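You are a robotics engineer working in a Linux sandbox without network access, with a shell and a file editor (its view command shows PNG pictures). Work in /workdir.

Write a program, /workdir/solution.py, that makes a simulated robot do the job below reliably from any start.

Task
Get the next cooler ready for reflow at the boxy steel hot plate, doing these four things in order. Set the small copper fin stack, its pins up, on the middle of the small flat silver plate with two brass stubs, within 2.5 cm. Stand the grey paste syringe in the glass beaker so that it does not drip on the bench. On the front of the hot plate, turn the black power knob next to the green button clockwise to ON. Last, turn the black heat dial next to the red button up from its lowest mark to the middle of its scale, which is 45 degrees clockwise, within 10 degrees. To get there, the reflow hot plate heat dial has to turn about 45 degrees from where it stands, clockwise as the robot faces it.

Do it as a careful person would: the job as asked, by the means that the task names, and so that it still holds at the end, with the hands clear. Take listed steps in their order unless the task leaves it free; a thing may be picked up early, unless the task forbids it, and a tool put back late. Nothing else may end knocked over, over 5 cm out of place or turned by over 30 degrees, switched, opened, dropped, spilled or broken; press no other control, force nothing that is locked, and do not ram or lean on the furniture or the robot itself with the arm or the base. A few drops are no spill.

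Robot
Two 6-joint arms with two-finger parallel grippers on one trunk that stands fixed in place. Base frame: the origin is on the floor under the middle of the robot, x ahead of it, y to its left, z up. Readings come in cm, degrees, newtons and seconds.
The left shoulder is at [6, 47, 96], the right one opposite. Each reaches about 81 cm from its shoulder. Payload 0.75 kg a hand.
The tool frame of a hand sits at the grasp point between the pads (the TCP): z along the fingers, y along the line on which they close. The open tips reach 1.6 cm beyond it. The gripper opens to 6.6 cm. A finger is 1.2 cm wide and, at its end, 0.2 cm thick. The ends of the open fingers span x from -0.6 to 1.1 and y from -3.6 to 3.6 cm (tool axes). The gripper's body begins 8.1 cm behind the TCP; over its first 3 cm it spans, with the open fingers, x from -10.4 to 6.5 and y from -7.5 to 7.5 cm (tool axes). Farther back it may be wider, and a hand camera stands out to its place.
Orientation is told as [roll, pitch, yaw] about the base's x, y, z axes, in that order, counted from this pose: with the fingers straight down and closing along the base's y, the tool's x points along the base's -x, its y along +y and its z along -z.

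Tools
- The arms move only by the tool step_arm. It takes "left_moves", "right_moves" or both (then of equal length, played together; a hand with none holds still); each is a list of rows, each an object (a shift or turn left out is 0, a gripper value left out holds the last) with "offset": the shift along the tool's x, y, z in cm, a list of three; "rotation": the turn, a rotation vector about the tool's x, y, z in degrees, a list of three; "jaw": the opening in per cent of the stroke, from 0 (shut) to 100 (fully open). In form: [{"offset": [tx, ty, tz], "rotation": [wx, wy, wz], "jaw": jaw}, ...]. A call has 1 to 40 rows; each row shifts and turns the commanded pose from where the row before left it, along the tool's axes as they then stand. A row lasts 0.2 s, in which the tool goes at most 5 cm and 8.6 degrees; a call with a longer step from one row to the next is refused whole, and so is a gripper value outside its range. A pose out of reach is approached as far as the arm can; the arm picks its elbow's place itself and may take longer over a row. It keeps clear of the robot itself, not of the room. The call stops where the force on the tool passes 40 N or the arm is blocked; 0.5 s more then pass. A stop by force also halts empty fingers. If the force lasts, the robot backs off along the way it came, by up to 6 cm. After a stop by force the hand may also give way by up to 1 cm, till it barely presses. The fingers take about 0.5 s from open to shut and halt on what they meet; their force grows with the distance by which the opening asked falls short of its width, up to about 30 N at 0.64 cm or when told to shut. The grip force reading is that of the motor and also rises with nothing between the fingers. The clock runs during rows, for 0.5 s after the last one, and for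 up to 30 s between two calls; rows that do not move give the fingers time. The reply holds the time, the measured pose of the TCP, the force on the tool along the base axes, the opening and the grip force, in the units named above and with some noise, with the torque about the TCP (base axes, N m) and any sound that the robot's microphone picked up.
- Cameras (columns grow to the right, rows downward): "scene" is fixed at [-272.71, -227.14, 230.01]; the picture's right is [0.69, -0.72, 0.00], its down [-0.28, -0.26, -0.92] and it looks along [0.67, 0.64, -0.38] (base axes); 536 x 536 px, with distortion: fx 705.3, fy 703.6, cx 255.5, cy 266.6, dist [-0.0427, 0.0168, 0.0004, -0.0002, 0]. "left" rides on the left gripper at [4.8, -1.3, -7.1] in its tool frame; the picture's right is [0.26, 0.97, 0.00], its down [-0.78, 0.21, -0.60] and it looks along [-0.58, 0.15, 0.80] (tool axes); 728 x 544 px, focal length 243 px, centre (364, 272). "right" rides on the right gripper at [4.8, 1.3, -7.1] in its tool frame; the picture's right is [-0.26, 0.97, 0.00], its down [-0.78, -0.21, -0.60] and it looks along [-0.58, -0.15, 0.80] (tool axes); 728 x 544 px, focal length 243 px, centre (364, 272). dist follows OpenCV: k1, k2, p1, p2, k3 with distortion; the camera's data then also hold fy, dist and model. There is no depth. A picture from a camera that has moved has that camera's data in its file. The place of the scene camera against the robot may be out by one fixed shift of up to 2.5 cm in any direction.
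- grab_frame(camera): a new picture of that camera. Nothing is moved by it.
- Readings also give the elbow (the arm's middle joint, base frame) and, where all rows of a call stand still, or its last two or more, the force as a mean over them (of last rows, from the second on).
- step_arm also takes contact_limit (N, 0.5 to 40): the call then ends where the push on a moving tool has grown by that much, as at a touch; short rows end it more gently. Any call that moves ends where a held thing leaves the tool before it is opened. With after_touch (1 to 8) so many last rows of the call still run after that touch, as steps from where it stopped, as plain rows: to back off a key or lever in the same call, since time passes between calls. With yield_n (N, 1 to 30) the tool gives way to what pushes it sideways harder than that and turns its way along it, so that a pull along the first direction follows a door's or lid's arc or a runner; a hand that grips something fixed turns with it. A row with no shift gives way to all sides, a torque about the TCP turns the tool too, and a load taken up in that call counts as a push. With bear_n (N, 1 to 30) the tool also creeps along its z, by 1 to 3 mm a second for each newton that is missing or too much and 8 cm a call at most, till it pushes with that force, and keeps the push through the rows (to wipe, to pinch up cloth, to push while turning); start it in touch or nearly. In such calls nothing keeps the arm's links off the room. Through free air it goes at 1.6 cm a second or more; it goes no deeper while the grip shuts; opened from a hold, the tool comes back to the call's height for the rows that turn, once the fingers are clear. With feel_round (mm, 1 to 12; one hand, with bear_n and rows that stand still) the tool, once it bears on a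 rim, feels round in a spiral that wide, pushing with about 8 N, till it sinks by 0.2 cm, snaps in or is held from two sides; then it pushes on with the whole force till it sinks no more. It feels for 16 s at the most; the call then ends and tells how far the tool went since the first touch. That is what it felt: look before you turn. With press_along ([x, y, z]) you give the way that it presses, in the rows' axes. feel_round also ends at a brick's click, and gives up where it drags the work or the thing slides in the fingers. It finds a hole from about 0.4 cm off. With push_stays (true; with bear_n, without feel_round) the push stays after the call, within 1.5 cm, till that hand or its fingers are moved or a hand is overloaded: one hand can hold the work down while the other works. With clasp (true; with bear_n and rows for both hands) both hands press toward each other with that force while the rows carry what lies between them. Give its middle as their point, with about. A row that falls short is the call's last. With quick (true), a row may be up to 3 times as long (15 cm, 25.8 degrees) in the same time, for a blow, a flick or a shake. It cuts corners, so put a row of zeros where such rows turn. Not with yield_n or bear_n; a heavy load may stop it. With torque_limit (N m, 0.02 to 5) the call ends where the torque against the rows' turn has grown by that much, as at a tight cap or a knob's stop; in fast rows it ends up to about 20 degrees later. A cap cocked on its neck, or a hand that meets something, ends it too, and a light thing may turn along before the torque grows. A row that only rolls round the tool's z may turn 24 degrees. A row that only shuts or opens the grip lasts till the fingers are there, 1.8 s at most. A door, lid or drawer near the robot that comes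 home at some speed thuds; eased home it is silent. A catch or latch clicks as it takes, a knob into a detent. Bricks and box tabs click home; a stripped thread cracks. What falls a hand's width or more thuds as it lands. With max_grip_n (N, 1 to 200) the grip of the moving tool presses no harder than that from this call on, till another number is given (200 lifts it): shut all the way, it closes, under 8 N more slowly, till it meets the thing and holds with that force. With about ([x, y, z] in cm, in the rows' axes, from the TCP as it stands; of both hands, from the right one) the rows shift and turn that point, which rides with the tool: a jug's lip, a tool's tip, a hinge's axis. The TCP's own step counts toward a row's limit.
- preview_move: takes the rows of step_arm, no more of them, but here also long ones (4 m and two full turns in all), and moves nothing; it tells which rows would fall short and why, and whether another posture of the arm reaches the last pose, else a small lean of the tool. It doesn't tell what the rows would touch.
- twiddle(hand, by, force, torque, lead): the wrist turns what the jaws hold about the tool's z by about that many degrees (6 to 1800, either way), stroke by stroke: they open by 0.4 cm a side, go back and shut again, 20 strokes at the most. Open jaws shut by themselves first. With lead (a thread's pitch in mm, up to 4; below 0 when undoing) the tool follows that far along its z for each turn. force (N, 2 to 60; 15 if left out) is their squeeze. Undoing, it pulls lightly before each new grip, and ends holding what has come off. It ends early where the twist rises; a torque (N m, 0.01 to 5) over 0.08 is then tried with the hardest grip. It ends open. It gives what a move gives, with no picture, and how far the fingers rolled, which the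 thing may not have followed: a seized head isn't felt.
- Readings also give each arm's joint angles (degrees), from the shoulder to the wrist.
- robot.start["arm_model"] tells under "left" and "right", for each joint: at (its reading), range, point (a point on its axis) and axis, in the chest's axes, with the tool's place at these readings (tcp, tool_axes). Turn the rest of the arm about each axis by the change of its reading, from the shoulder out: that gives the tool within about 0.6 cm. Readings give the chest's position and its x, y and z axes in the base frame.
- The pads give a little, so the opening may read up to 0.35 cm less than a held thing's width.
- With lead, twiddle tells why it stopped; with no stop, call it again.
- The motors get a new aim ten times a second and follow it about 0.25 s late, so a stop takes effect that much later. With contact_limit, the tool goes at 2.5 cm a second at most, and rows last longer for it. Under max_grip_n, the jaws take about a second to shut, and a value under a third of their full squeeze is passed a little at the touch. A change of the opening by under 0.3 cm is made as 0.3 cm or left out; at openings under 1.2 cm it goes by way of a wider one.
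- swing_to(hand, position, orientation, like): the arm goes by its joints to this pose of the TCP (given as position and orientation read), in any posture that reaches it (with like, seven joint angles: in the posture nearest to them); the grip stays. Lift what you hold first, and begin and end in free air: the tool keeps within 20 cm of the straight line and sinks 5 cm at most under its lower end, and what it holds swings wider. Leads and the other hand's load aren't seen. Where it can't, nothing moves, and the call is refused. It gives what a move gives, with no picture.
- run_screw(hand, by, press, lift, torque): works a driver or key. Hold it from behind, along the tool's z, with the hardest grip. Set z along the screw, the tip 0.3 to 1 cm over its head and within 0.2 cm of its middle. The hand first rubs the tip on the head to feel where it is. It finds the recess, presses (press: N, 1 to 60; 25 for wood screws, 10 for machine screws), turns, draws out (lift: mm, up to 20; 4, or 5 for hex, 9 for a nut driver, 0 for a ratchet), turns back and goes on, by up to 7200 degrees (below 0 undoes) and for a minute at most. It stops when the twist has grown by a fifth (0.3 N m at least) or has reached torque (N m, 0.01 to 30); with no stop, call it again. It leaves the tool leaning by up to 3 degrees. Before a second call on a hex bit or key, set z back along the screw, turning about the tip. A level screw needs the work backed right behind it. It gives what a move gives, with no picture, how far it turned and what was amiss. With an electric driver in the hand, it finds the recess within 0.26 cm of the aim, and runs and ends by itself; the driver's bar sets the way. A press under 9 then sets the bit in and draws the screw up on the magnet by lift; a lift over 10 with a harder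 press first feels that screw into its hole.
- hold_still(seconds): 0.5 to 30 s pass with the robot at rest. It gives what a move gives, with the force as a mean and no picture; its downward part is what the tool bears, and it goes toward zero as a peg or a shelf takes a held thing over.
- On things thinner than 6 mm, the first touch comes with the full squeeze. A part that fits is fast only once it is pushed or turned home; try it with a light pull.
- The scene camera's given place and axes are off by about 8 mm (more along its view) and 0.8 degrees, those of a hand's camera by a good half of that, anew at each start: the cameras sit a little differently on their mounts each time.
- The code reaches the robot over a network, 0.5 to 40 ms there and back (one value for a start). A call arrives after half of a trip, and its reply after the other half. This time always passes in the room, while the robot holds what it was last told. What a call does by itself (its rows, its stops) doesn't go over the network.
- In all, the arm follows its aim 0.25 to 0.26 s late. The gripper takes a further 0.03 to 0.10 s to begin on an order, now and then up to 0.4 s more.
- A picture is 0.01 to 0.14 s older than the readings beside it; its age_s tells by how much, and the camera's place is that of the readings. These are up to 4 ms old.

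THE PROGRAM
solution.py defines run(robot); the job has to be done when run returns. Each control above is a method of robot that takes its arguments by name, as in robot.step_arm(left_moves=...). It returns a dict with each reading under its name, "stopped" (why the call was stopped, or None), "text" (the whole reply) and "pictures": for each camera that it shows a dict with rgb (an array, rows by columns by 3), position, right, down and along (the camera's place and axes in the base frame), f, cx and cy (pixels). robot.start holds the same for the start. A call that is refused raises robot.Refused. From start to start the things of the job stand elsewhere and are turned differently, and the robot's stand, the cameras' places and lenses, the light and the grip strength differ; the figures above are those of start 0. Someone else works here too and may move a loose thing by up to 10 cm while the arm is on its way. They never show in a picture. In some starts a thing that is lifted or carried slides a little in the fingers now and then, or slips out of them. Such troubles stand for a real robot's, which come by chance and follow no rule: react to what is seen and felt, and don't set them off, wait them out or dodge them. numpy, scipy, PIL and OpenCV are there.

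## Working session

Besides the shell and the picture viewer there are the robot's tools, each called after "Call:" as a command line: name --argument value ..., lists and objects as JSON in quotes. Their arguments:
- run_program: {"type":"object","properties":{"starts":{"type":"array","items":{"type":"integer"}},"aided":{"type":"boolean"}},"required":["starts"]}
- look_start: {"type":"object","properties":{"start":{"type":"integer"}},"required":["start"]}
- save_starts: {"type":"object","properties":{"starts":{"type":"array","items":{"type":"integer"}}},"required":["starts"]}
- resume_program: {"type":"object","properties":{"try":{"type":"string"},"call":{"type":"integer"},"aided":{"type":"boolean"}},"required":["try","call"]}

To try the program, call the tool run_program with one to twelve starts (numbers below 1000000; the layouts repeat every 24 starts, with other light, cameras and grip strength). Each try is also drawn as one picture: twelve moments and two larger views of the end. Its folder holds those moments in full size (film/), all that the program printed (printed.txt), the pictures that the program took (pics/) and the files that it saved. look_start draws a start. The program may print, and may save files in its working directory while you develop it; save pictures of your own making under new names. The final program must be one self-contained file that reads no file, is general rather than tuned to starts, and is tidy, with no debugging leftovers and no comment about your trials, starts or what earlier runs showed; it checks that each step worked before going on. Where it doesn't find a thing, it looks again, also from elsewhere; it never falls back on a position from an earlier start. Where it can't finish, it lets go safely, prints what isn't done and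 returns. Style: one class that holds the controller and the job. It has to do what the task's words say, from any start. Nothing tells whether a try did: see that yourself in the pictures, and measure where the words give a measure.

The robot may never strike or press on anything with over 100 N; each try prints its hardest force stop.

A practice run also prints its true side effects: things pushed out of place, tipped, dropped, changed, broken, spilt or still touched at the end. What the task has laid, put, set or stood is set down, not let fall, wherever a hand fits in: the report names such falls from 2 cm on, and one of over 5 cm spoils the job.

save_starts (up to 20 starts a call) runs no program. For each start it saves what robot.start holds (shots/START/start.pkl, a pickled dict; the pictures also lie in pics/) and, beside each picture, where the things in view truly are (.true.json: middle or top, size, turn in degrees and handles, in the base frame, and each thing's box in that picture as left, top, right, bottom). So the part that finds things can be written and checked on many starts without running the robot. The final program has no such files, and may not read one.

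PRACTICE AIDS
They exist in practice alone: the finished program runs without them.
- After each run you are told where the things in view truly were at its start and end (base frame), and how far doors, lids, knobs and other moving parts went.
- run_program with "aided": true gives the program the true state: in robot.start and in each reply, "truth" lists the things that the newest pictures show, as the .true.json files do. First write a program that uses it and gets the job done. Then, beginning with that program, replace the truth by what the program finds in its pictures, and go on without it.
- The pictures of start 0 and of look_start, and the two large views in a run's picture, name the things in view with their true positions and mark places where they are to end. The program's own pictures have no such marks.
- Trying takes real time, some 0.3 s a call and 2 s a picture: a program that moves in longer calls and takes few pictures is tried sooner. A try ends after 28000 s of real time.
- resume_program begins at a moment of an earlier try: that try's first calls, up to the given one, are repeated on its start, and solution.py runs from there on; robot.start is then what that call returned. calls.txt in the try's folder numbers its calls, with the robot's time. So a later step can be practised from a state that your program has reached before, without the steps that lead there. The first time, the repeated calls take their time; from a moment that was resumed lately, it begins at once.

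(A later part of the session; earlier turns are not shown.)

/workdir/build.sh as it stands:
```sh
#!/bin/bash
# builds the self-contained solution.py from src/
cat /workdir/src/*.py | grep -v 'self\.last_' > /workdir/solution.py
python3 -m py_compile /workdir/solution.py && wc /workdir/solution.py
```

```bash
cd /workdir && sed -n 800,1180p solution.py
```

```text
        lead = min(self.wind(hand), leads(start)[1]) if press else np.clip(self.wind(hand), *leads(start))
        aims = [start + lead * shoulder]
        for change, joints in zip(np.diff([start, *path], axis=0)[:, 1], path):
            up, down = leads(joints)
            lead = np.clip(lead + 4.0 * change * (down - up), up, down)
            probe = hops(hand, np.linspace(aims[-1], joints + lead * shoulder, 9))
            count = int(8 * max(norm(probe[:, :3], axis=1).max(), norm(probe[:, 3:], axis=1).max() / 2.2) / pace) + 1
            aims += list(np.linspace(aims[-1], joints + lead * shoulder, count + 1)[1:])
        rows = [row(hop) for hop in hops(hand, np.array(aims))]
        through = all(self.step(hand, rows[i:i + 40]) for i in range(0, len(rows), 40))
        self.strain[hand] = (self.strain[hand] + path[-1] - self.joints(hand)) * through
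        return through

    def nudge(self, hand, pose):
        """One short move to a pose. Where the shoulder would hardly turn, the finer joints stand in for it."""
        goal = self.follow(hand, [pose])[0]
        change = goal[1] - self.joints(hand)[1]
        if abs(change) < 0.5:
            effect = np.array([unscrew(hop) for hop in inv(pose) @ self.tool(hand, goal + np.eye(6))]).T
            effect[3:] *= 0.05
            stand_ins = np.linalg.lstsq(np.delete(effect, 1, axis=1), effect[:, 1] * change, rcond=None)[0]
            goal = goal + np.insert(stand_ins, 1, -change)
        return self.drive(hand, [goal], 1.2)

    def miss(self, hand, pose):
        error = unscrew(inv(pose) @ self.tool(hand))
        return max(norm(error[:3]), norm(error[3:]) / 10)

    def settle(self, hand, pose, within=0.2, tries=5):
        """Corrects the tool's pose till it reads right; False if it does not get there."""
        for _ in range(tries):
            if self.miss(hand, pose) < within or not self.nudge(hand, pose):
                break
        return self.miss(hand, pose) < within

    def relax(self, hand):
        """Takes back the part of the command that the tool could not follow."""
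        hop = unscrew(inv(self.tool(hand, self.joints(hand) + self.strain[hand])) @ self.tool(hand))
        count = int(max(norm(hop[:3]), norm(hop[3:]) / 2) / 1.5) + 1
        self.step(hand, [row(hop / count)] * count)
        self.strain[hand] = np.zeros(6)

    def slide(self, hand, pose, stride=1.2):
        """Moves the tool straight to a pose in corrected strides. If something holds it back, it gives up gently."""
        start = self.tool(hand)
        way = unscrew(inv(start) @ pose)
        count = int(max(norm(way[:3]), norm(way[3:]) / 5) / stride) + 1
        for index in range(1, count + 1):
            self.strain[hand] = np.zeros(6)
            waypoint = start @ screw(way * index / count)
            if not (self.nudge(hand, waypoint) and self.settle(hand, waypoint, 0.55, 2)):
                self.relax(hand)
                return False
        return True

    def reach_in(self, hand, pose, jaw):
        """Sets the jaws and advances along the fingers to a pose; False if it does not get there."""
        self.grip(hand, jaw)
        if self.slide(hand, pose @ shift(z=-1.0)):
            self.settle(hand, pose @ shift(z=-1.0))
            self.settle(hand, pose, tries=2)
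        return self.miss(hand, pose) < 0.75

    def withdraw(self, hand, rise=0.0):
        self.slide(hand, shift(z=rise) @ self.tool(hand) @ shift(z=-RUN_UP), 2.0)
        self.grip(hand, STROKE)

    def route(self, hand, goal):
        """The best way from here to some joint readings, by way of a point over either end if need be."""
        def detours(joints):
            pose = self.tool(hand, joints)
            options = [self.aim_for(hand, shift(-back, 0.0, rise) @ pose) for back, rise in ((0, 3), (0, 8), (5, 1.5))]
            options += [joints - [0, lean, bend, 0, 0, 0] for lean, bend in ((7, -3), (15, -8), (28, -18))]
            return [[]] + [[tuple(option)] for option in options if joint_room(option) > -3]

        @cache
        def leg(first, last):
            joints = np.linspace(first, last, int(abs(np.subtract(last, first)).max() / 3) + 4)
            return self.clearance(hand, joints, self.width(hand), load), self.tool(hand, joints)[:, :3, 3]

        def cost(path):
            gaps, places = (np.concatenate(values) for values in zip(*map(leg, path, path[1:])))
            run = np.cumsum(np.r_[0, norm(np.diff(places, axis=0), axis=1)])
            needed = np.minimum(gaps[0] + 0.3 * run, gaps[-1] + 0.3 * (run[-1] - run))
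            short = excess(np.minimum(needed, 3.0 if load is None else 1.8) - gaps).max()
            hazard = 0.0 if load is None else places[:, Z].max() + excess(FRONT + 10.0 - places[:, X].min())
            return run[-1] + 60 * short + 2 * len(path) + 2 * hazard

        start, load = self.joints(hand), self.held[hand]
        paths = [[tuple(start), *first, *last, tuple(goal)] for first, last in product(detours(start), detours(goal))]
        return list(np.array(min(paths, key=cost)[1:]))

    def travel(self, hand, pose):
        """Takes the tool to a pose through free air, after sending the other arm out of the way."""
        self.park(OTHER[hand])
        self.go(hand, self.aim_for(hand, pose))

    def go(self, hand, goal):
        for _ in range(3):
            if self.drive(hand, self.route(hand, goal), 3.2 if self.held[hand] is None else 1.6):
                return
        raise Trouble(f"the {hand} arm is blocked")

    def park(self, hand):
        if abs(self.joints(hand) - HOME[hand]).max() > 6:
            self.go(hand, HOME[hand])

    def grip(self, hand, width):
        self.step(hand, [{"jaw": 100.0 * min(width / STROKE, 1.0)}, {}])

    # Looking

    def glance(self, hand):
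        self.step(hand, [{}])
        return self.snap(hand)

    def get_bearings(self):
        """Finds the hot plate, and calibrates both arms on it."""
        for hand in SIDE:
            self.drive(hand, [HOME[hand]], 3.2)
        for azimuth, hand in product((20.0, -10.0, 50.0), SIDE):
            side = SIDE[hand]
            self.drive(hand, [joints_for(hand, shift(30.0, 24.0 * side, 116.0) @ pointing(-azimuth * side, 40.0))], 3.2)
            found = self.find_buttons(self.glance(hand))
            if found:
                self.stand[:3] = found[1]
                break
        else:
            raise Trouble("the hot plate is nowhere to be seen")
        azimuth, tilt, roll, away = grid(np.arange(-60, 61, 10), (22, 36, 50), (-30, 0, 30), (24, 30, 36)).T
        poses = shift(-2.0, 0.0, 3.0) @ pointing(azimuth, tilt, roll) @ shift(z=-away)
        for hand in (hand, OTHER[hand]):
            options = np.flatnonzero(self.rate(hand, poses) < 1.0)
            if len(options) < 15:
                continue
            self.hands.append(hand)
            joints = self.aim_for(hand, poses[options])
            chosen = [norm(joints - joints.mean(axis=0), axis=1).argmin()]
            for _ in range(4):
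                differences = norm((joints[:, None] - joints[chosen]) * [2, 2, 1, 1, 1, 0.5], axis=2)
                chosen.append(differences.min(axis=1).argmax())
            for index in chosen[:1] + sorted(chosen[1:], key=lambda index: joints[index, 5]):
                self.travel(hand, poses[options[index]])
                self.glance(hand)
        self.calibrate()
        self.slack = 0.0

    def in_sight(self, hand, poses, points):
        """The share of some points that a hand's camera sees from each pose."""
        return sample(self.free_pixels(hand), self.project(hand, poses @ self.lens(hand), points)).mean(axis=1)

    def likeness(self, hand, poses, views, scale):
        """A cost for each pose that puts a hand's camera near where it was in earlier views."""
        eyes = (poses @ self.lens(hand))[:, :3, 3]
        return sum(4 * np.exp(-norm(eyes - self.camera(view)[:3, 3], axis=1) / scale) for view in views)

    def swing(self, hand, poses, start=None):
        """The largest turn of a joint on the way to each pose, from some pose or from the present one."""
        joints = self.joints(hand) if start is None else self.aim_for(hand, start)
        return abs(self.aim_for(hand, poses) - joints).max(axis=1)

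    def vantage(self, points, away, tilt, unlike):
        """A hand and a pose from which it sees some points from about that far, unlike some earlier views."""
        azimuth, tilts, aside, spare = grid(range(-105, 106, 15), range(0, 61, 15), (-0.05, 0.2), (0, 5, 11, 20)).T
        back = away + spare
        poses = shift(*points.mean(axis=0)) @ pointing(azimuth, tilts) @ shift(aside * back, 0.0, -back)
        askew = np.degrees(np.arccos(np.minimum(poses[:, :3, Z] @ pointing(0.0, tilt)[:3, Z], 1.0)))
        options = []
        for hand in self.hands:
            cost = self.rate(hand, poses, self.width(hand), self.held[hand], wanted=4.0) + askew / 25 + spare / 6
            cost += self.likeness(hand, poses, unlike, 10.0) + self.swing(hand, poses) / 60
            cost -= 15 * self.in_sight(hand, poses, points)
            options.append((cost.min(), hand, poses[cost.argmin()]))
        cost, hand, pose = min(options, key=lambda option: option[0])
        if not np.isfinite(cost):
            raise Trouble("no camera can be brought to look there")
        return hand, pose

    def look(self, points, away, unlike, tilt=10.0):
        hand, pose = self.vantage(points, away, tilt, unlike)
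        self.travel(hand, pose)
        return self.observe(hand)

    def observe(self, hand):
        view = self.glance(hand)
        self.align([view], (5, 2))
        return view

    def survey(self, unlike=()):
        """Views of the whole bench in front of the hot plate."""
        views = []
        for y in (-20.0, 0.0, 20.0):
            area = grid(np.arange(FRONT + 2, -1, 3), y + np.arange(-12, 13, 3), [1.0])
            views.append(self.look(area, 27.0, [*unlike, *views]))
        return views

    def note(self, name, views, within=13.0):
        """Updates the place of a thing from some views; False if they do not show it near its last place."""
        place = self.find(name, views, within)
        if place is None:
            return False
        if name in self.places:
            place[2] = self.places[name][2] + wrap(place[2] - self.places[name][2], THINGS[name].period)
        self.places[name] = place
        return True

    def search(self, name):
        """Finds a thing anew: near its last place first, then all over the bench, from ever other points."""
        views = []
        if name in self.places:
            self.sought.add(name)
            area = grid(*(self.places[name][:2, None] + np.arange(-9, 10, 3)), [THINGS[name].level])
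            for away in (22.0, 26.0, 30.0):
                views.append(self.look(area, away, views))
                if len(views) > 1 and self.note(name, views, 16.0):
                    return
        for _ in range(2):
            views += self.survey(views)
            if self.note(name, views[-3:], np.inf) or self.note(name, views, np.inf):
                return
        raise Trouble(f"the {name} cannot be found")

    # Handling

    def pose(self, name):
        return lying(*self.places[name])

    def locate(self, name, view):
        """Checks the place of a thing in a view; False if it has changed. A large change calls for more views."""
        before = self.places[name].copy()
        found = self.note(name, [view])
        moved, turned = norm((self.places[name] - before)[:2]), abs(self.places[name][2] - before[2])
        if not found or moved > 2.5 or turned > 20.0:
            self.places[name] = before
            self.search(name)
            return False
        return moved < 1.0 and turned < 8.0

    def approach(self, name, hand, grasp):
        """Brings the open hand up to a thing and looks again; False if the thing is no longer where it was."""
        self.travel(hand, self.pose(name) @ grasp @ shift(z=-RUN_UP))
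        return self.locate(name, self.observe(hand))

    def take(self, name, hand, index):
        """Picks a thing up with one of its grasps; False if it had been moved or the fingers missed it."""
        thing, grasp = THINGS[name], GRASPS[name].poses[index]
        if not self.approach(name, hand, grasp):
            return False
        pick = self.pose(name) @ grasp
        if self.reach_in(hand, pick, thing.jaw):
            self.grip(hand, 0.0)
            if abs(self.width(hand) - thing.width) < 0.45:
                self.held[hand], self.taken = carry(inv(grasp), thing.skin), (name, hand, index)
                del self.places[name]
                self.lift(hand, pick)
                return True
            self.grip(hand, thing.jaw)
        self.withdraw(hand)
        self.locate(name, self.observe(hand))
        return False

    def lift(self, hand, pose):
        """Raises a load; what lies partly under the hot plate's front is first drawn out."""
        backs = np.arange(0.0, 5.0, 0.75)
        columns = shift(-backs[:, None], 0.0, np.linspace(1.0, 3.5, 4)) @ pose
        gaps = self.distance(carry(columns, self.held[hand]), ("bench",)).min(axis=(1, 2))
        back = backs[np.argmax(np.minimum(gaps, 0.7) - 0.05 * backs)]
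        if back:
            self.slide(hand, shift(-back, 0.0, 0.5) @ pose)
        self.slide(hand, shift(-back, 0.0, 3.5) @ pose)

    def lose(self, name, hand):
        """Notes about where a thing has slipped from a hand, and takes the hand away from it."""
        x, y, _ = carry(self.tool(hand), self.held[hand]).mean(axis=0)
        self.held[hand], self.places[name] = None, np.r_[x, y, np.zeros(4)]
        self.grip(hand, max(self.width(hand) + 1.0, RELEASE_JAW))
        self.withdraw(hand, 2.0)

    def peek(self, name, hand, pose, unlike):
        """A view of a thing past the load, from near the way to a pose. The load stays low and well over the bench."""
        steps, tilts = np.arange(-15, 16, 3), np.linspace(-1.0, 1.0, 7) * THINGS[self.taken[0]].sway
        x, y, z, yaw, tilt = grid(steps, steps, (0.0, 2.0, 4.5), (-30, 0, 30), tilts).T
        poses = shift(x, y, z) @ about(pose[:3, 3], turn(Z, yaw)) @ pose @ turn(Y, tilt)
        loads = carry(poses, self.held[hand].mean(axis=0, keepdims=True))[:, 0]
        corners = carry(self.pose(name), THINGS[name].parts[0].points)
        outline = np.vstack([(corners + np.roll(corners, skip, axis=0)) / 2 for skip in range(3)])
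        sight = (poses @ self.lens(hand))[:, :3, 3] - outline.mean(axis=0)
        cost = (6 - 5 * self.in_sight(hand, poses, outline)) ** 2 + self.likeness(hand, poses, unlike, 6.0)
        cost += excess(43 - arc(sight[:, Z], norm(sight[:, :2], axis=1))) / 4 + excess(16.0 - norm(sight, axis=1)) / 2
        cost += excess(FRONT + 10.0 - loads[:, X]) / 1.5 + excess(loads[:, Z] - 6.0) / 5 + abs(tilt) / 40
        for end in (self.tool(hand), pose):
            cost += norm((poses - end)[:, :3, 3], axis=1) / 10 + self.swing(hand, poses, end) / 80
        some = np.argsort(cost)[:2400]
        cost = cost[some] + self.rate(hand, poses[some], self.width(hand), self.held[hand])
        if np.isfinite(cost.min()):
            self.travel(hand, poses[some[cost.argmin()]])
        return self.observe(hand)

    def recheck(self, name, hand, goal):
        """Makes sure of the place of the thing that a load is to go to; goal() gives the tool's pose over it.

        False calls for a search with empty hands. After one, that place stands unless a view shows otherwise.
        """
        views = []
        for _ in range(3):
            before = self.places[name].copy()
            views.append(self.peek(name, hand, goal(), views))
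            if self.note(name, views[-2:]) and norm((self.places[name] - before)[:2]) < 1.2:
                return True
        return name in self.sought

    def put_down(self, goal=None):
        """Lowers the held thing till it bears at a goal, or else on a free spot, lets go, and looks at it."""
        name, hand, index = self.taken
        goal, grasp = self.free_spot() if goal is None else goal, GRASPS[name].poses[index]
        self.travel(hand, shift(z=2.5) @ goal @ grasp)
        if self.slide(hand, shift(z=0.9) @ goal @ grasp):
            self.settle(hand, shift(z=0.9) @ goal @ grasp, 0.3)
            self.slide(hand, shift(z=-0.4) @ goal @ grasp)
        self.relax(hand)
        left = self.tool(hand) @ inv(grasp)
        self.held[hand], self.places[name] = None, np.r_[left[:2, 3], arc(left[Y, X], left[X, X]), goal[Z, 3], 0.0, 0.0]
        self.grip(hand, THINGS[name].jaw)
        self.withdraw(hand)
        view = self.observe(hand)
        if goal[Z, 3] > 0:
            self.locate(PLATE, view)
        self.locate(name, view)

    # Choosing grasps

    def grasp_costs(self, name, hand, poses, some=slice(None)):
        """What it costs a hand to take or leave a thing at each of some poses with each of some grasps."""
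        tools = (poses[:, None] @ GRASPS[name].poses[some]).reshape(-1, 4, 4)
        jaw, beneath = THINGS[name].jaw, (name, PLATE) if poses[0, Z, 3] > 0.3 else (name,)
        cost = self.rate(hand, tools, jaw, ignore=(*beneath, "bench"))
        good = np.isfinite(cost)
        cost[good] += self.rate(hand, tools[good] @ shift(z=-RUN_UP), ignore=(name,)) / 2
        cost[good] += self.rate(hand, shift(z=3.5) @ tools[good], jaw, ignore=beneath) / 2
        return cost.reshape(len(poses), -1) + GRASPS[name].costs[some]

    def gap(self, name, poses):
        """How far a thing would stand from other things and from the bench's rim at each pose."""
        points = carry(poses, THINGS[name].skin)
        return np.minimum(self.distance(points, (name, "bench")), points[..., X] - FRONT - 1.0).min(axis=-1)

    def free_spots(self, name, near):
        """Poses on the bench where a thing may be laid, and what each costs for being tight or far from a pose."""
        spots = lying(*grid(np.arange(-23, -8, 3.5), np.arange(-14, 19, 4), np.arange(0, 360, 30)).T)
        gaps = self.gap(name, spots)
        costs = norm(spots[:, :3, 3] - near[:3, 3], axis=1) / 20 + 2 * excess(2.4 - gaps)
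        return spots[gaps > 1.2], costs[gaps > 1.2]

    def free_spot(self):
        """The best free spot for the held thing."""
        name, hand, index = self.taken
        spots, costs = self.free_spots(name, self.tool(hand))
        costs = costs + self.grasp_costs(name, hand, spots, [index])[:, 0]
        if not np.isfinite(costs).any():
            raise Trouble(f"there is no room for the {name}")
        return spots[costs.argmin()]

    def take_costs(self, name, poses, some=slice(None)):
        """These costs for all hands."""
        return np.array([self.grasp_costs(name, hand, poses, some) for hand in self.hands])

    def carry_plan(self, name, takes, finishes, fair):
        """Chooses a hand and a grasp from what each costs now and at the goal, or gives None.

        Where none is fair at both ends, the way may lead over free spots on which the thing is gripped anew;
        the first of them is then given too.
        """
        onward, own = finishes, GRASPS[name].costs
        spots, detours = self.free_spots(name, self.pose(name))
        if (takes + finishes).min() > fair and len(spots):
            some = np.union1d(np.argsort(takes)[:, :10], np.argsort(finishes + own)[:, :20])
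            anew = np.full((len(self.hands), len(spots), len(own)), np.inf)
            anew[..., some] = self.take_costs(name, spots, some)
            for _ in range(3):
                relays = anew - own + ((anew + onward[:, None]).min(axis=(0, 2)) + detours + 3.0)[:, None]
                onward = np.minimum(finishes, relays.min(axis=1))
```

```bash
cd /workdir && sed -n 1180,1540p solution.py
```

```text
                onward = np.minimum(finishes, relays.min(axis=1))
        best = which, index = np.unravel_index((takes + onward).argmin(), takes.shape)
        if not np.isfinite(takes[best] + onward[best]):
            return None
        spot = spots[relays[which, :, index].argmin()] if onward[best] < finishes[best] else None
        return self.hands[which], index, spot

    # The fin stack

    def plate_costs(self, hand):
        """Poses of the stack on the plate, and what each costs with each grasp, more if askew or off the middle."""
        x, y, yaw = self.places[PLATE][:3]
        twist, back = grid(np.arange(0, 360, 15), (0.0, 0.8)).T
        goals = lying(x - back, y, yaw + twist, PLATE_HEIGHT)
        flaws = 1.5 * abs(np.sin(np.radians(twist))) + 2.0 * back
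        return goals, self.grasp_costs(STACK, hand, goals) + flaws[:, None]

    def plate_goal(self, hand, index):
        goals, costs = self.plate_costs(hand)
        return goals[costs[:, index].argmin()] if np.isfinite(costs[:, index].min()) else self.free_spot()

    def pulls(self, finishes):
        """The best few shifts of the stack over the bench to where it can be gripped, each with its cost."""
        here = self.pose(STACK)
        heading, length = grid(np.arange(0, 360, 22.5), (3.0, 5.0, 7.0, 9.5, 12.0)).T
        ways = turn(Z, heading)[:, :3, X].T * length
        gaps = np.array([self.gap(STACK, shift(*share * ways) @ here) for share in np.linspace(0.0, 1.0, 5)])
        costs = length / 6 + 8 * excess(np.minimum(gaps[0] + 0.3, 1.5) - gaps[1:].min(axis=0)) + excess(2.0 - gaps[-1])
        for twist in (-12.0, 0.0, 12.0):
            takes = self.take_costs(STACK, shift(*ways) @ here @ turn(Z, twist))
            costs += np.minimum(takes.min(axis=(0, 2)), 6.0) * (0.5 if twist else 1.5)
            costs += np.minimum((takes + finishes[:, None]).min(axis=(0, 2)), 10.0) / 10
        return [(shift(*ways[:, index]), costs[index]) for index in np.argsort(costs)[:8]]

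    def drag_plan(self, finishes):
        """The hand, the pose with its shut fingertips on the fins, and the shift that brings the stack within reach."""
        azimuth, tilt, roll, along = grid(range(-75, 76, 15), (20, 32, 44, 56), range(-60, 61, 30), (-2, 0, 2)).T
        turns = pointing(azimuth, tilt, roll)
        tips = carry(turns, np.vstack(fingers(FINGER, 0.0)))
        lowest = tips[np.arange(len(tips)), tips[..., Z].argmin(axis=1)]
        touches = shift(*((self.pose(STACK) @ shift(along, 0.0, STACK_HEIGHT))[:, :3, 3] - lowest).T) @ turns
        pulls, best = self.pulls(finishes), (np.inf, None)
        for hand in self.hands:
            rate = partial(self.rate, hand, width=0.0, ignore=(STACK,), wanted=2.5)
            first = rate(touches) + (tilt / 50) ** 2 + (roll / 90) ** 2 + abs(along) / 2
            some = np.argsort(first)[:40]
            for pull, cost in pulls:
                totals = first[some] + cost + rate(pull @ touches[some])
                if totals.min() < best[0]:
                    best = totals.min(), (hand, touches[some[totals.argmin()]], pull)
        if best[1] is None:
            raise Trouble("the fin stack is out of reach")
        return best[1]

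    def drag_stack(self, hand, touch, pull):
        """Draws the stack to where it can be gripped, with the shut fingertips pressed on its fins."""
        grasp = inv(self.pose(STACK)) @ touch
        if not self.approach(STACK, hand, grasp):
            return
        touch = self.pose(STACK) @ grasp
        self.grip(hand, 0.0)
        if self.slide(hand, shift(z=0.6) @ touch):
            self.drive(hand, self.follow(hand, [touch]), 0.6, press=7.0)
            start, count = self.tool(hand), int(norm(pull[:3, 3]) / 2.0) + 1
            for index in range(1, count + 1):
                waypoint = shift(*pull[:3, 3] * index / count) @ start
                through = self.drive(hand, self.follow(hand, [waypoint]), 0.6, press=7.0)
                if not through or self.miss(hand, waypoint) > 1.8:
                    break
            self.places[STACK][:2] += (self.tool(hand) - start)[:2, 3]
        self.drive(hand, self.follow(hand, [shift(z=2.0) @ self.tool(hand)]), 1.2)
        self.withdraw(hand)
        self.locate(STACK, self.observe(hand))

    def carry_stack(self, hand, index, spot):
        """Takes the stack and sets it down on a spot, or else on the plate."""
        grasp = GRASPS[STACK].poses[index]
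        if not self.take(STACK, hand, index):
            return
        if spot is not None:
            self.put_down(spot)
        elif self.recheck(PLATE, hand, lambda: shift(z=2.5) @ self.plate_goal(hand, index) @ grasp):
            self.put_down(self.plate_goal(hand, index))
        else:
            self.put_down()
            self.search(PLATE)

    def set_stack(self):
        for _ in range(10):
            takes = self.take_costs(STACK, self.pose(STACK)[None])[:, 0]
            finishes = np.array([self.plate_costs(hand)[1].min(axis=0) for hand in self.hands])
            if not np.isfinite(finishes).any():
                raise Trouble("the cold plate is out of reach")
            if takes.min() > 4.0 or (plan := self.carry_plan(STACK, takes, finishes, 5.0)) is None:
                self.drag_stack(*self.drag_plan(finishes))
                continue
            try:
                self.carry_stack(*plan)
            except Slip:
                self.lose(STACK, plan[0])
                self.search(STACK)
                continue
            if norm((self.places[STACK] - self.places[PLATE])[:2]) < 1.7:
                return
        raise Trouble("the fin stack does not come to rest on the plate")

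    # The syringe

    def insertions(self, hand, hold):
        """Ways to lower the syringe into the beaker, nozzle first: the tool's poses over and in it, and the costs."""
        lean, height = np.meshgrid((-12.0, -4.0, 4.0, 11.0, 17.0, 22.0), np.arange(0.7, 4.0, 0.2), indexing="ij")
        standing = turn(Y, 90 + lean) @ turn(X, 180.0) @ shift(-SYRINGE_END) @ hold
        lowered = shift(-0.62 * (RIM_HEIGHT - height) * np.tan(np.radians(lean)), 0.0, height) @ standing
        wall = np.vstack([disc(Z, RIM_HEIGHT - below, RIM, count=60) for below in (0.0, 1.0)])
        gap = finger_distance(carry(inv(lowered), wall), RELEASE_JAW).min(axis=-1)
        fit = np.where(gap > 0.4, (height / 1.4) ** 2 + 8 * excess(0.8 - gap) + (lean / 30) ** 2, np.inf)
        best = np.arange(len(fit)), fit.argmin(axis=1)
        beaker = lying(*self.places[BEAKER][:2], np.arange(-135, 136, 15))[:, None]
        over = (beaker @ shift(z=RIM_HEIGHT + 2.2) @ standing[best]).reshape(-1, 4, 4)
        inside = (beaker @ lowered[best]).reshape(-1, 4, 4)
        cost = self.rate(hand, inside, RELEASE_JAW, ignore=(BEAKER, SYRINGE)) + np.tile(fit[best], len(beaker))
        good = np.isfinite(cost)
        cost[good] += self.rate(hand, over[good], 2 * BARREL, ignore=(SYRINGE,)) / 2
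        cost[good] += self.rate(hand, inside[good] @ shift(z=-RUN_UP), ignore=(BEAKER, SYRINGE)) / 2
        return over, inside, cost

    def syringe_plan(self):
        grasps, count = GRASPS[SYRINGE], len(SYRINGE_LEANS)
        finishes = [[self.insertions(hand, hold)[2].min() if fit else np.inf
                     for hold, fit in zip(grasps.holds[::count], grasps.near_flange[::count])] for hand in self.hands]
        takes = self.take_costs(SYRINGE, self.pose(SYRINGE)[None])[:, 0]
        if (plan := self.carry_plan(SYRINGE, takes, np.repeat(finishes, count, axis=1), 7.0)) is None:
            raise Trouble("the syringe cannot be brought to the beaker")
        return plan

    def insertion(self, hand, hold):
        """The best of these ways from the arm's present posture."""
        over, inside, cost = self.insertions(hand, hold)
        cost += self.swing(hand, over) / 60
        return over[cost.argmin()], inside[cost.argmin()], cost.min()

    def hover(self, hand, hold):
        """Brings the syringe over the beaker, even if it slides in the fingers; gives the pose down in it, or None."""
        for _ in range(3):
            over, inside, cost = self.insertion(hand, hold)
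            if not np.isfinite(cost):
                break
            self.travel(hand, over)
            self.settle(hand, over, 0.3)
            self.glance(hand)
            if (hold := self.find_hold(hand, self.views[-2:], hold)) is None:
                return inside
            self.held[hand] = carry(inv(hold) @ shift(z=-BARREL), THINGS[SYRINGE].skin)
        return None

    def insert(self, hand, hold):
        """Lowers the held syringe into the beaker and lets go; False, still holding it, if it does not go in."""
        if not self.recheck(BEAKER, hand, lambda: self.insertion(hand, hold)[0]):
            return False
        if (inside := self.hover(hand, hold)) is None:
            return False
        over = self.tool(hand)
        if not self.slide(hand, inside) and self.miss(hand, inside) > 2.5:
            self.slide(hand, over)
            return False
        self.held[hand] = None
        self.grip(hand, RELEASE_JAW)
        self.withdraw(hand, 2.0)
        return True

    def carry_syringe(self, hand, index, spot):
        """Takes the syringe to a spot, or else to the beaker; True if it was let go in there."""
        if not self.take(SYRINGE, hand, index):
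            return False
        if spot is None and self.insert(hand, GRASPS[SYRINGE].holds[index]):
            return True
        self.put_down(spot)
        if spot is None:
            self.search(BEAKER)
        return False

    def look_at_beaker(self, away, unlike=()):
        return self.look(carry(self.pose(BEAKER), disc(Z, RIM_HEIGHT, RIM + 2.0)), away, unlike)

    def syringe_stands(self):
        """Looks at the beaker from several sides and tells whether the syringe stands in it."""
        views = []
        for _ in range(2):
            self.flange = np.r_[self.places[BEAKER][:2], FLANGE_HEIGHT]
            for _ in range(2):
                views.append(self.look_at_beaker(14.0, views))
            if not self.note(BEAKER, views[-2:]):
                self.search(BEAKER)
            self.flange = self.find_flange(views[-2:])
            if self.flange is not None:
                return True
        return False

    def stand_syringe(self):
        self.locate(BEAKER, self.look_at_beaker(18.0))
        for _ in range(7):
            plan = self.syringe_plan()
            try:
                if not self.carry_syringe(*plan):
                    continue
            except Slip:
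                self.lose(SYRINGE, plan[0])
            if self.syringe_stands():
                self.places.pop(SYRINGE, None)
                return
            self.search(SYRINGE)
        raise Trouble("the syringe does not come to stand in the beaker")

    # The knobs

    def twist_plan(self, name, start, end, pushing):
        """The first twist of the best series that takes a knob from one angle to another, with the series' cost.

        In a twist the jaws shut at a first angle, which brings the blade in line with them, and turn it to a
        last one. The series may end in a push, which costs so much more.
        """
        angles = np.linspace(start, end, int(abs(end - start) / 10) + 2)
        poses = (blade(self.pivots[name], angles)[:, None] @ KNOB_HOLDS).reshape(-1, 4, 4)
        twists = []
        for hand in self.hands:
            near, far = (self.rate(hand, tools, KNOB_JAW, ignore=(name,), wanted=1.0).reshape(len(angles), -1)
                         for tools in (poses, poses @ shift(z=-RUN_UP)))
            swings = abs(np.diff(self.aim_for(hand, poses).reshape(len(angles), -1, 6), axis=0)).max(axis=2)
            for first, last in combinations_with_replacement(range(len(angles)), 2):
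                costs = near[first:last + 1].max(axis=0) + (far[first] + far[last]) / 4 + KNOB_HOLD_COSTS
                costs += (swings[first:last].max(axis=0, initial=0.0) / 28) ** 4
                twists.append((costs.min() + 1.5, hand, costs.argmin(), first, last))
        onward = np.zeros(len(angles))
        for here in reversed(range(len(angles) - 1)):
            leads = abs(angles - angles[here])
            cost, hand, hold, first, last = min(
                (cost + (leads[first] / 25) ** 2 + onward[last], hand, hold, first, last)
                for cost, hand, hold, first, last in twists if first >= here and last > here and leads[first] < 39)
            onward[here] = min(cost, pushing + 1.0 + leads[-1] / 15)
        return cost, hand, KNOB_HOLDS[hold], angles[first], angles[last]

    def twist(self, name, hand, hold, first, last):
        """Grips a knob's blade and turns it; False if the fingers did not get hold of it."""
        self.travel(hand, blade(self.pivots[name], first) @ hold @ shift(z=-RUN_UP))
        self.find_pointer(name, self.observe(hand))
        pivot = self.pivots[name]
        held = self.reach_in(hand, blade(pivot, first) @ hold, KNOB_JAW)
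        if held:
            self.grip(hand, 0.0)
            held = self.width(hand) > 0.5
            self.strain[hand] = np.zeros(6)
            for _ in range(2):
                rest = -unscrew(inv(blade(pivot, last)) @ self.tool(hand) @ inv(hold))[3 + X]
                poses = about(pivot, turn(X, np.linspace(0.0, rest, int(abs(rest) / 6) + 2)[1:])) @ self.tool(hand)
                path = list(takewhile(lambda joints: abs(joints).max() < 170.0, self.follow(hand, poses)))
                if abs(rest) < 1.5 or not path or not self.drive(hand, path, 1.2):
                    break
            self.relax(hand)
            self.grip(hand, KNOB_JAW)
        self.withdraw(hand)
        return held

    def push_plan(self, name, start, end):
        """The same for pushing the blade on clockwise with a fingertip, which needs less room but is less exact."""
        azimuth, tilt, roll = grid(np.arange(-60, 61, 15), (35, 50, 65, 80), np.arange(-90, 91, 30)).T
        attitudes, first = pointing(azimuth, tilt, roll), start - 30.0
        poses = knob_pushes(self.pivots[name], np.linspace(first, end, 4), attitudes).reshape(-1, 4, 4)
        plans = []
        for hand in self.hands:
            near, far = (self.rate(hand, tools, jaw, ignore=(name,), wanted=1.0).reshape(4, -1).max(axis=0)
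                         for tools, jaw in ((poses, 0.0), (poses @ shift(z=-RUN_UP), STROKE)))
            costs = near + far / 2 + (azimuth / 45) ** 2 + ((tilt - 65) / 35) ** 2 + (roll / 120) ** 2
            costs += (end - start) / 15 if end > start else np.inf
            plans.append((costs.min(), hand, attitudes[costs.argmin()], first, end))
        return min(plans, key=lambda plan: plan[0])

    def push(self, name, hand, attitude, first, last):
        """Pushes a knob's blade round with the shut fingertips; False if they did not get behind it."""
        def poses():
            angles = np.linspace(first, last, int((last - first) / 20) + 2)
            return knob_pushes(self.pivots[name], angles, attitude)[:, 0]

        self.travel(hand, poses()[0] @ shift(z=-RUN_UP))
        self.find_pointer(name, self.observe(hand))
        behind = self.reach_in(hand, poses()[0], 0.0)
        if behind:
            for pose in poses()[1:]:
                self.strain[hand] = np.zeros(6)
                self.settle(hand, pose, 0.12, 2)
            self.relax(hand)
        self.withdraw(hand)
        return behind

    def read_knob(self, name, hand, felt):
        """The angle of a knob by its pointer, or else as it was felt."""
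        views = [self.observe(hand)]
        while (angle := self.find_pointer(name, views[-1])) is None and len(views) < 4:
            views.append(self.look(disc(X, -2.0, 2.5) + KNOBS[name], 9.0, views, tilt=65.0))
        return felt if angle is None else angle

    def turn_knob(self, name, goal, against_stop=False):
        """Turns a knob from its lowest mark to an angle. Against a stop it aims a little beyond, and may well push."""
        angle = 0.0
        beyond, pushing, low, high = (2.0, 4.0, -4.0, np.inf) if against_stop else (0.0, 20.0, -5.5, 5.5)
        for _ in range(6):
            twist = self.twist_plan(name, angle, goal + beyond, pushing)
            push = self.push_plan(name, angle, goal + 4 * beyond)
            stroke, (cost, hand, *plan) = (self.push, push) if push[0] + pushing < twist[0] else (self.twist, twist)
            if not np.isfinite(cost):
                raise Trouble(f"the {name} is out of reach")
            felt = plan[-1] if stroke(name, hand, *plan) else angle
            angle = self.read_knob(name, hand, felt)
            if low < angle - goal < high:
                return
        raise Trouble(f"the {name} stays at {angle:.0f} degrees")

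    # The job

    def take_stock(self):
        self.survey()
        views = list(self.views)
        for name in (BEAKER, PLATE, STACK, SYRINGE):
            if not self.note(name, views):
                self.search(name)

    def clear_hands(self):
        """Sets down what is still held, and takes both hands away."""
        for hand in SIDE:
            with suppress(Trouble, Slip, self.robot.Refused):
                if self.held[hand] is not None:
                    self.put_down()
        for hand in SIDE:
            with suppress(Trouble, Slip, self.robot.Refused):
                self.park(hand)

    def run(self):
        steps = [("set the fin stack on the plate", self.set_stack),
                 ("stand the syringe in the beaker", self.stand_syringe),
                 ("turn the power on", lambda: self.turn_knob("power knob", 90.0, against_stop=True)),
                 ("turn the heat dial to the middle of its scale", lambda: self.turn_knob("heat dial", 45.0))]
        try:
            self.get_bearings()
            self.take_stock()
            while steps:
                self.forget_pictures()
                steps[0][1]()
                del steps[0]
        except (Trouble, self.robot.Refused) as trouble:
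            print(f"Stopped: {trouble}. Not done: {'; '.join(text for text, _ in steps)}.")
        self.clear_hands()


def run(robot):
    Job(robot).run()
```

```bash
cd /workdir && tail -5 src/d_find.py; head -3 src/e_move.py; grep -n 'self\.last_' src/*.py
```

```text
        self.last_pointer = contrast.max(), share, values, skirt[:2]
        if contrast.max() < 0.25 or share < 0.35 or norm(values[:2] - skirt[:2]) > 0.4:
            return None
        self.pivots[name] = pose_of((values + skirt) / 2)[:3, 3]
        return values[2]
    # Clearance

    def distance(self, points, ignore=()):
src/d_find.py:84:        self.last_fits = fits
src/d_find.py:99:        self.last_contrast = contrast.max()
src/d_find.py:119:        self.last_slide = slides[scores.argmax()], scores.max(), unmoved
src/d_find.py:129:        self.last_pointer = ()
src/d_find.py:138:        self.last_pointer = contrast.max(), share, values, skirt[:2]
src/e_move.py:153:            self.last_short = short
src/e_move.py:158:        self.last_route = cost(min(paths, key=cost))
src/f_stack.py:162:        self.last_cost = (takes + onward)[best]
src/h_knob.py:97:            self.last_cost = cost
```

```bash
cd /workdir && echo "" >> src/d_find.py && ./build.sh && grep -n -B2 -A2 '# Clearance' solution.py && python3 -m pyflakes solution.py 2>&1 | head; grep -n 'last_' solution.py; md5sum solution.py
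```

```text
 1534  9419 79200 /workdir/solution.py
733-        return values[2]
734-
735:    # Clearance
736-
737-    def distance(self, points, ignore=()):
python3.13: No module named pyflakes
6a11fda832c2ce95e748ef4f1aa5f6b7  solution.py
```

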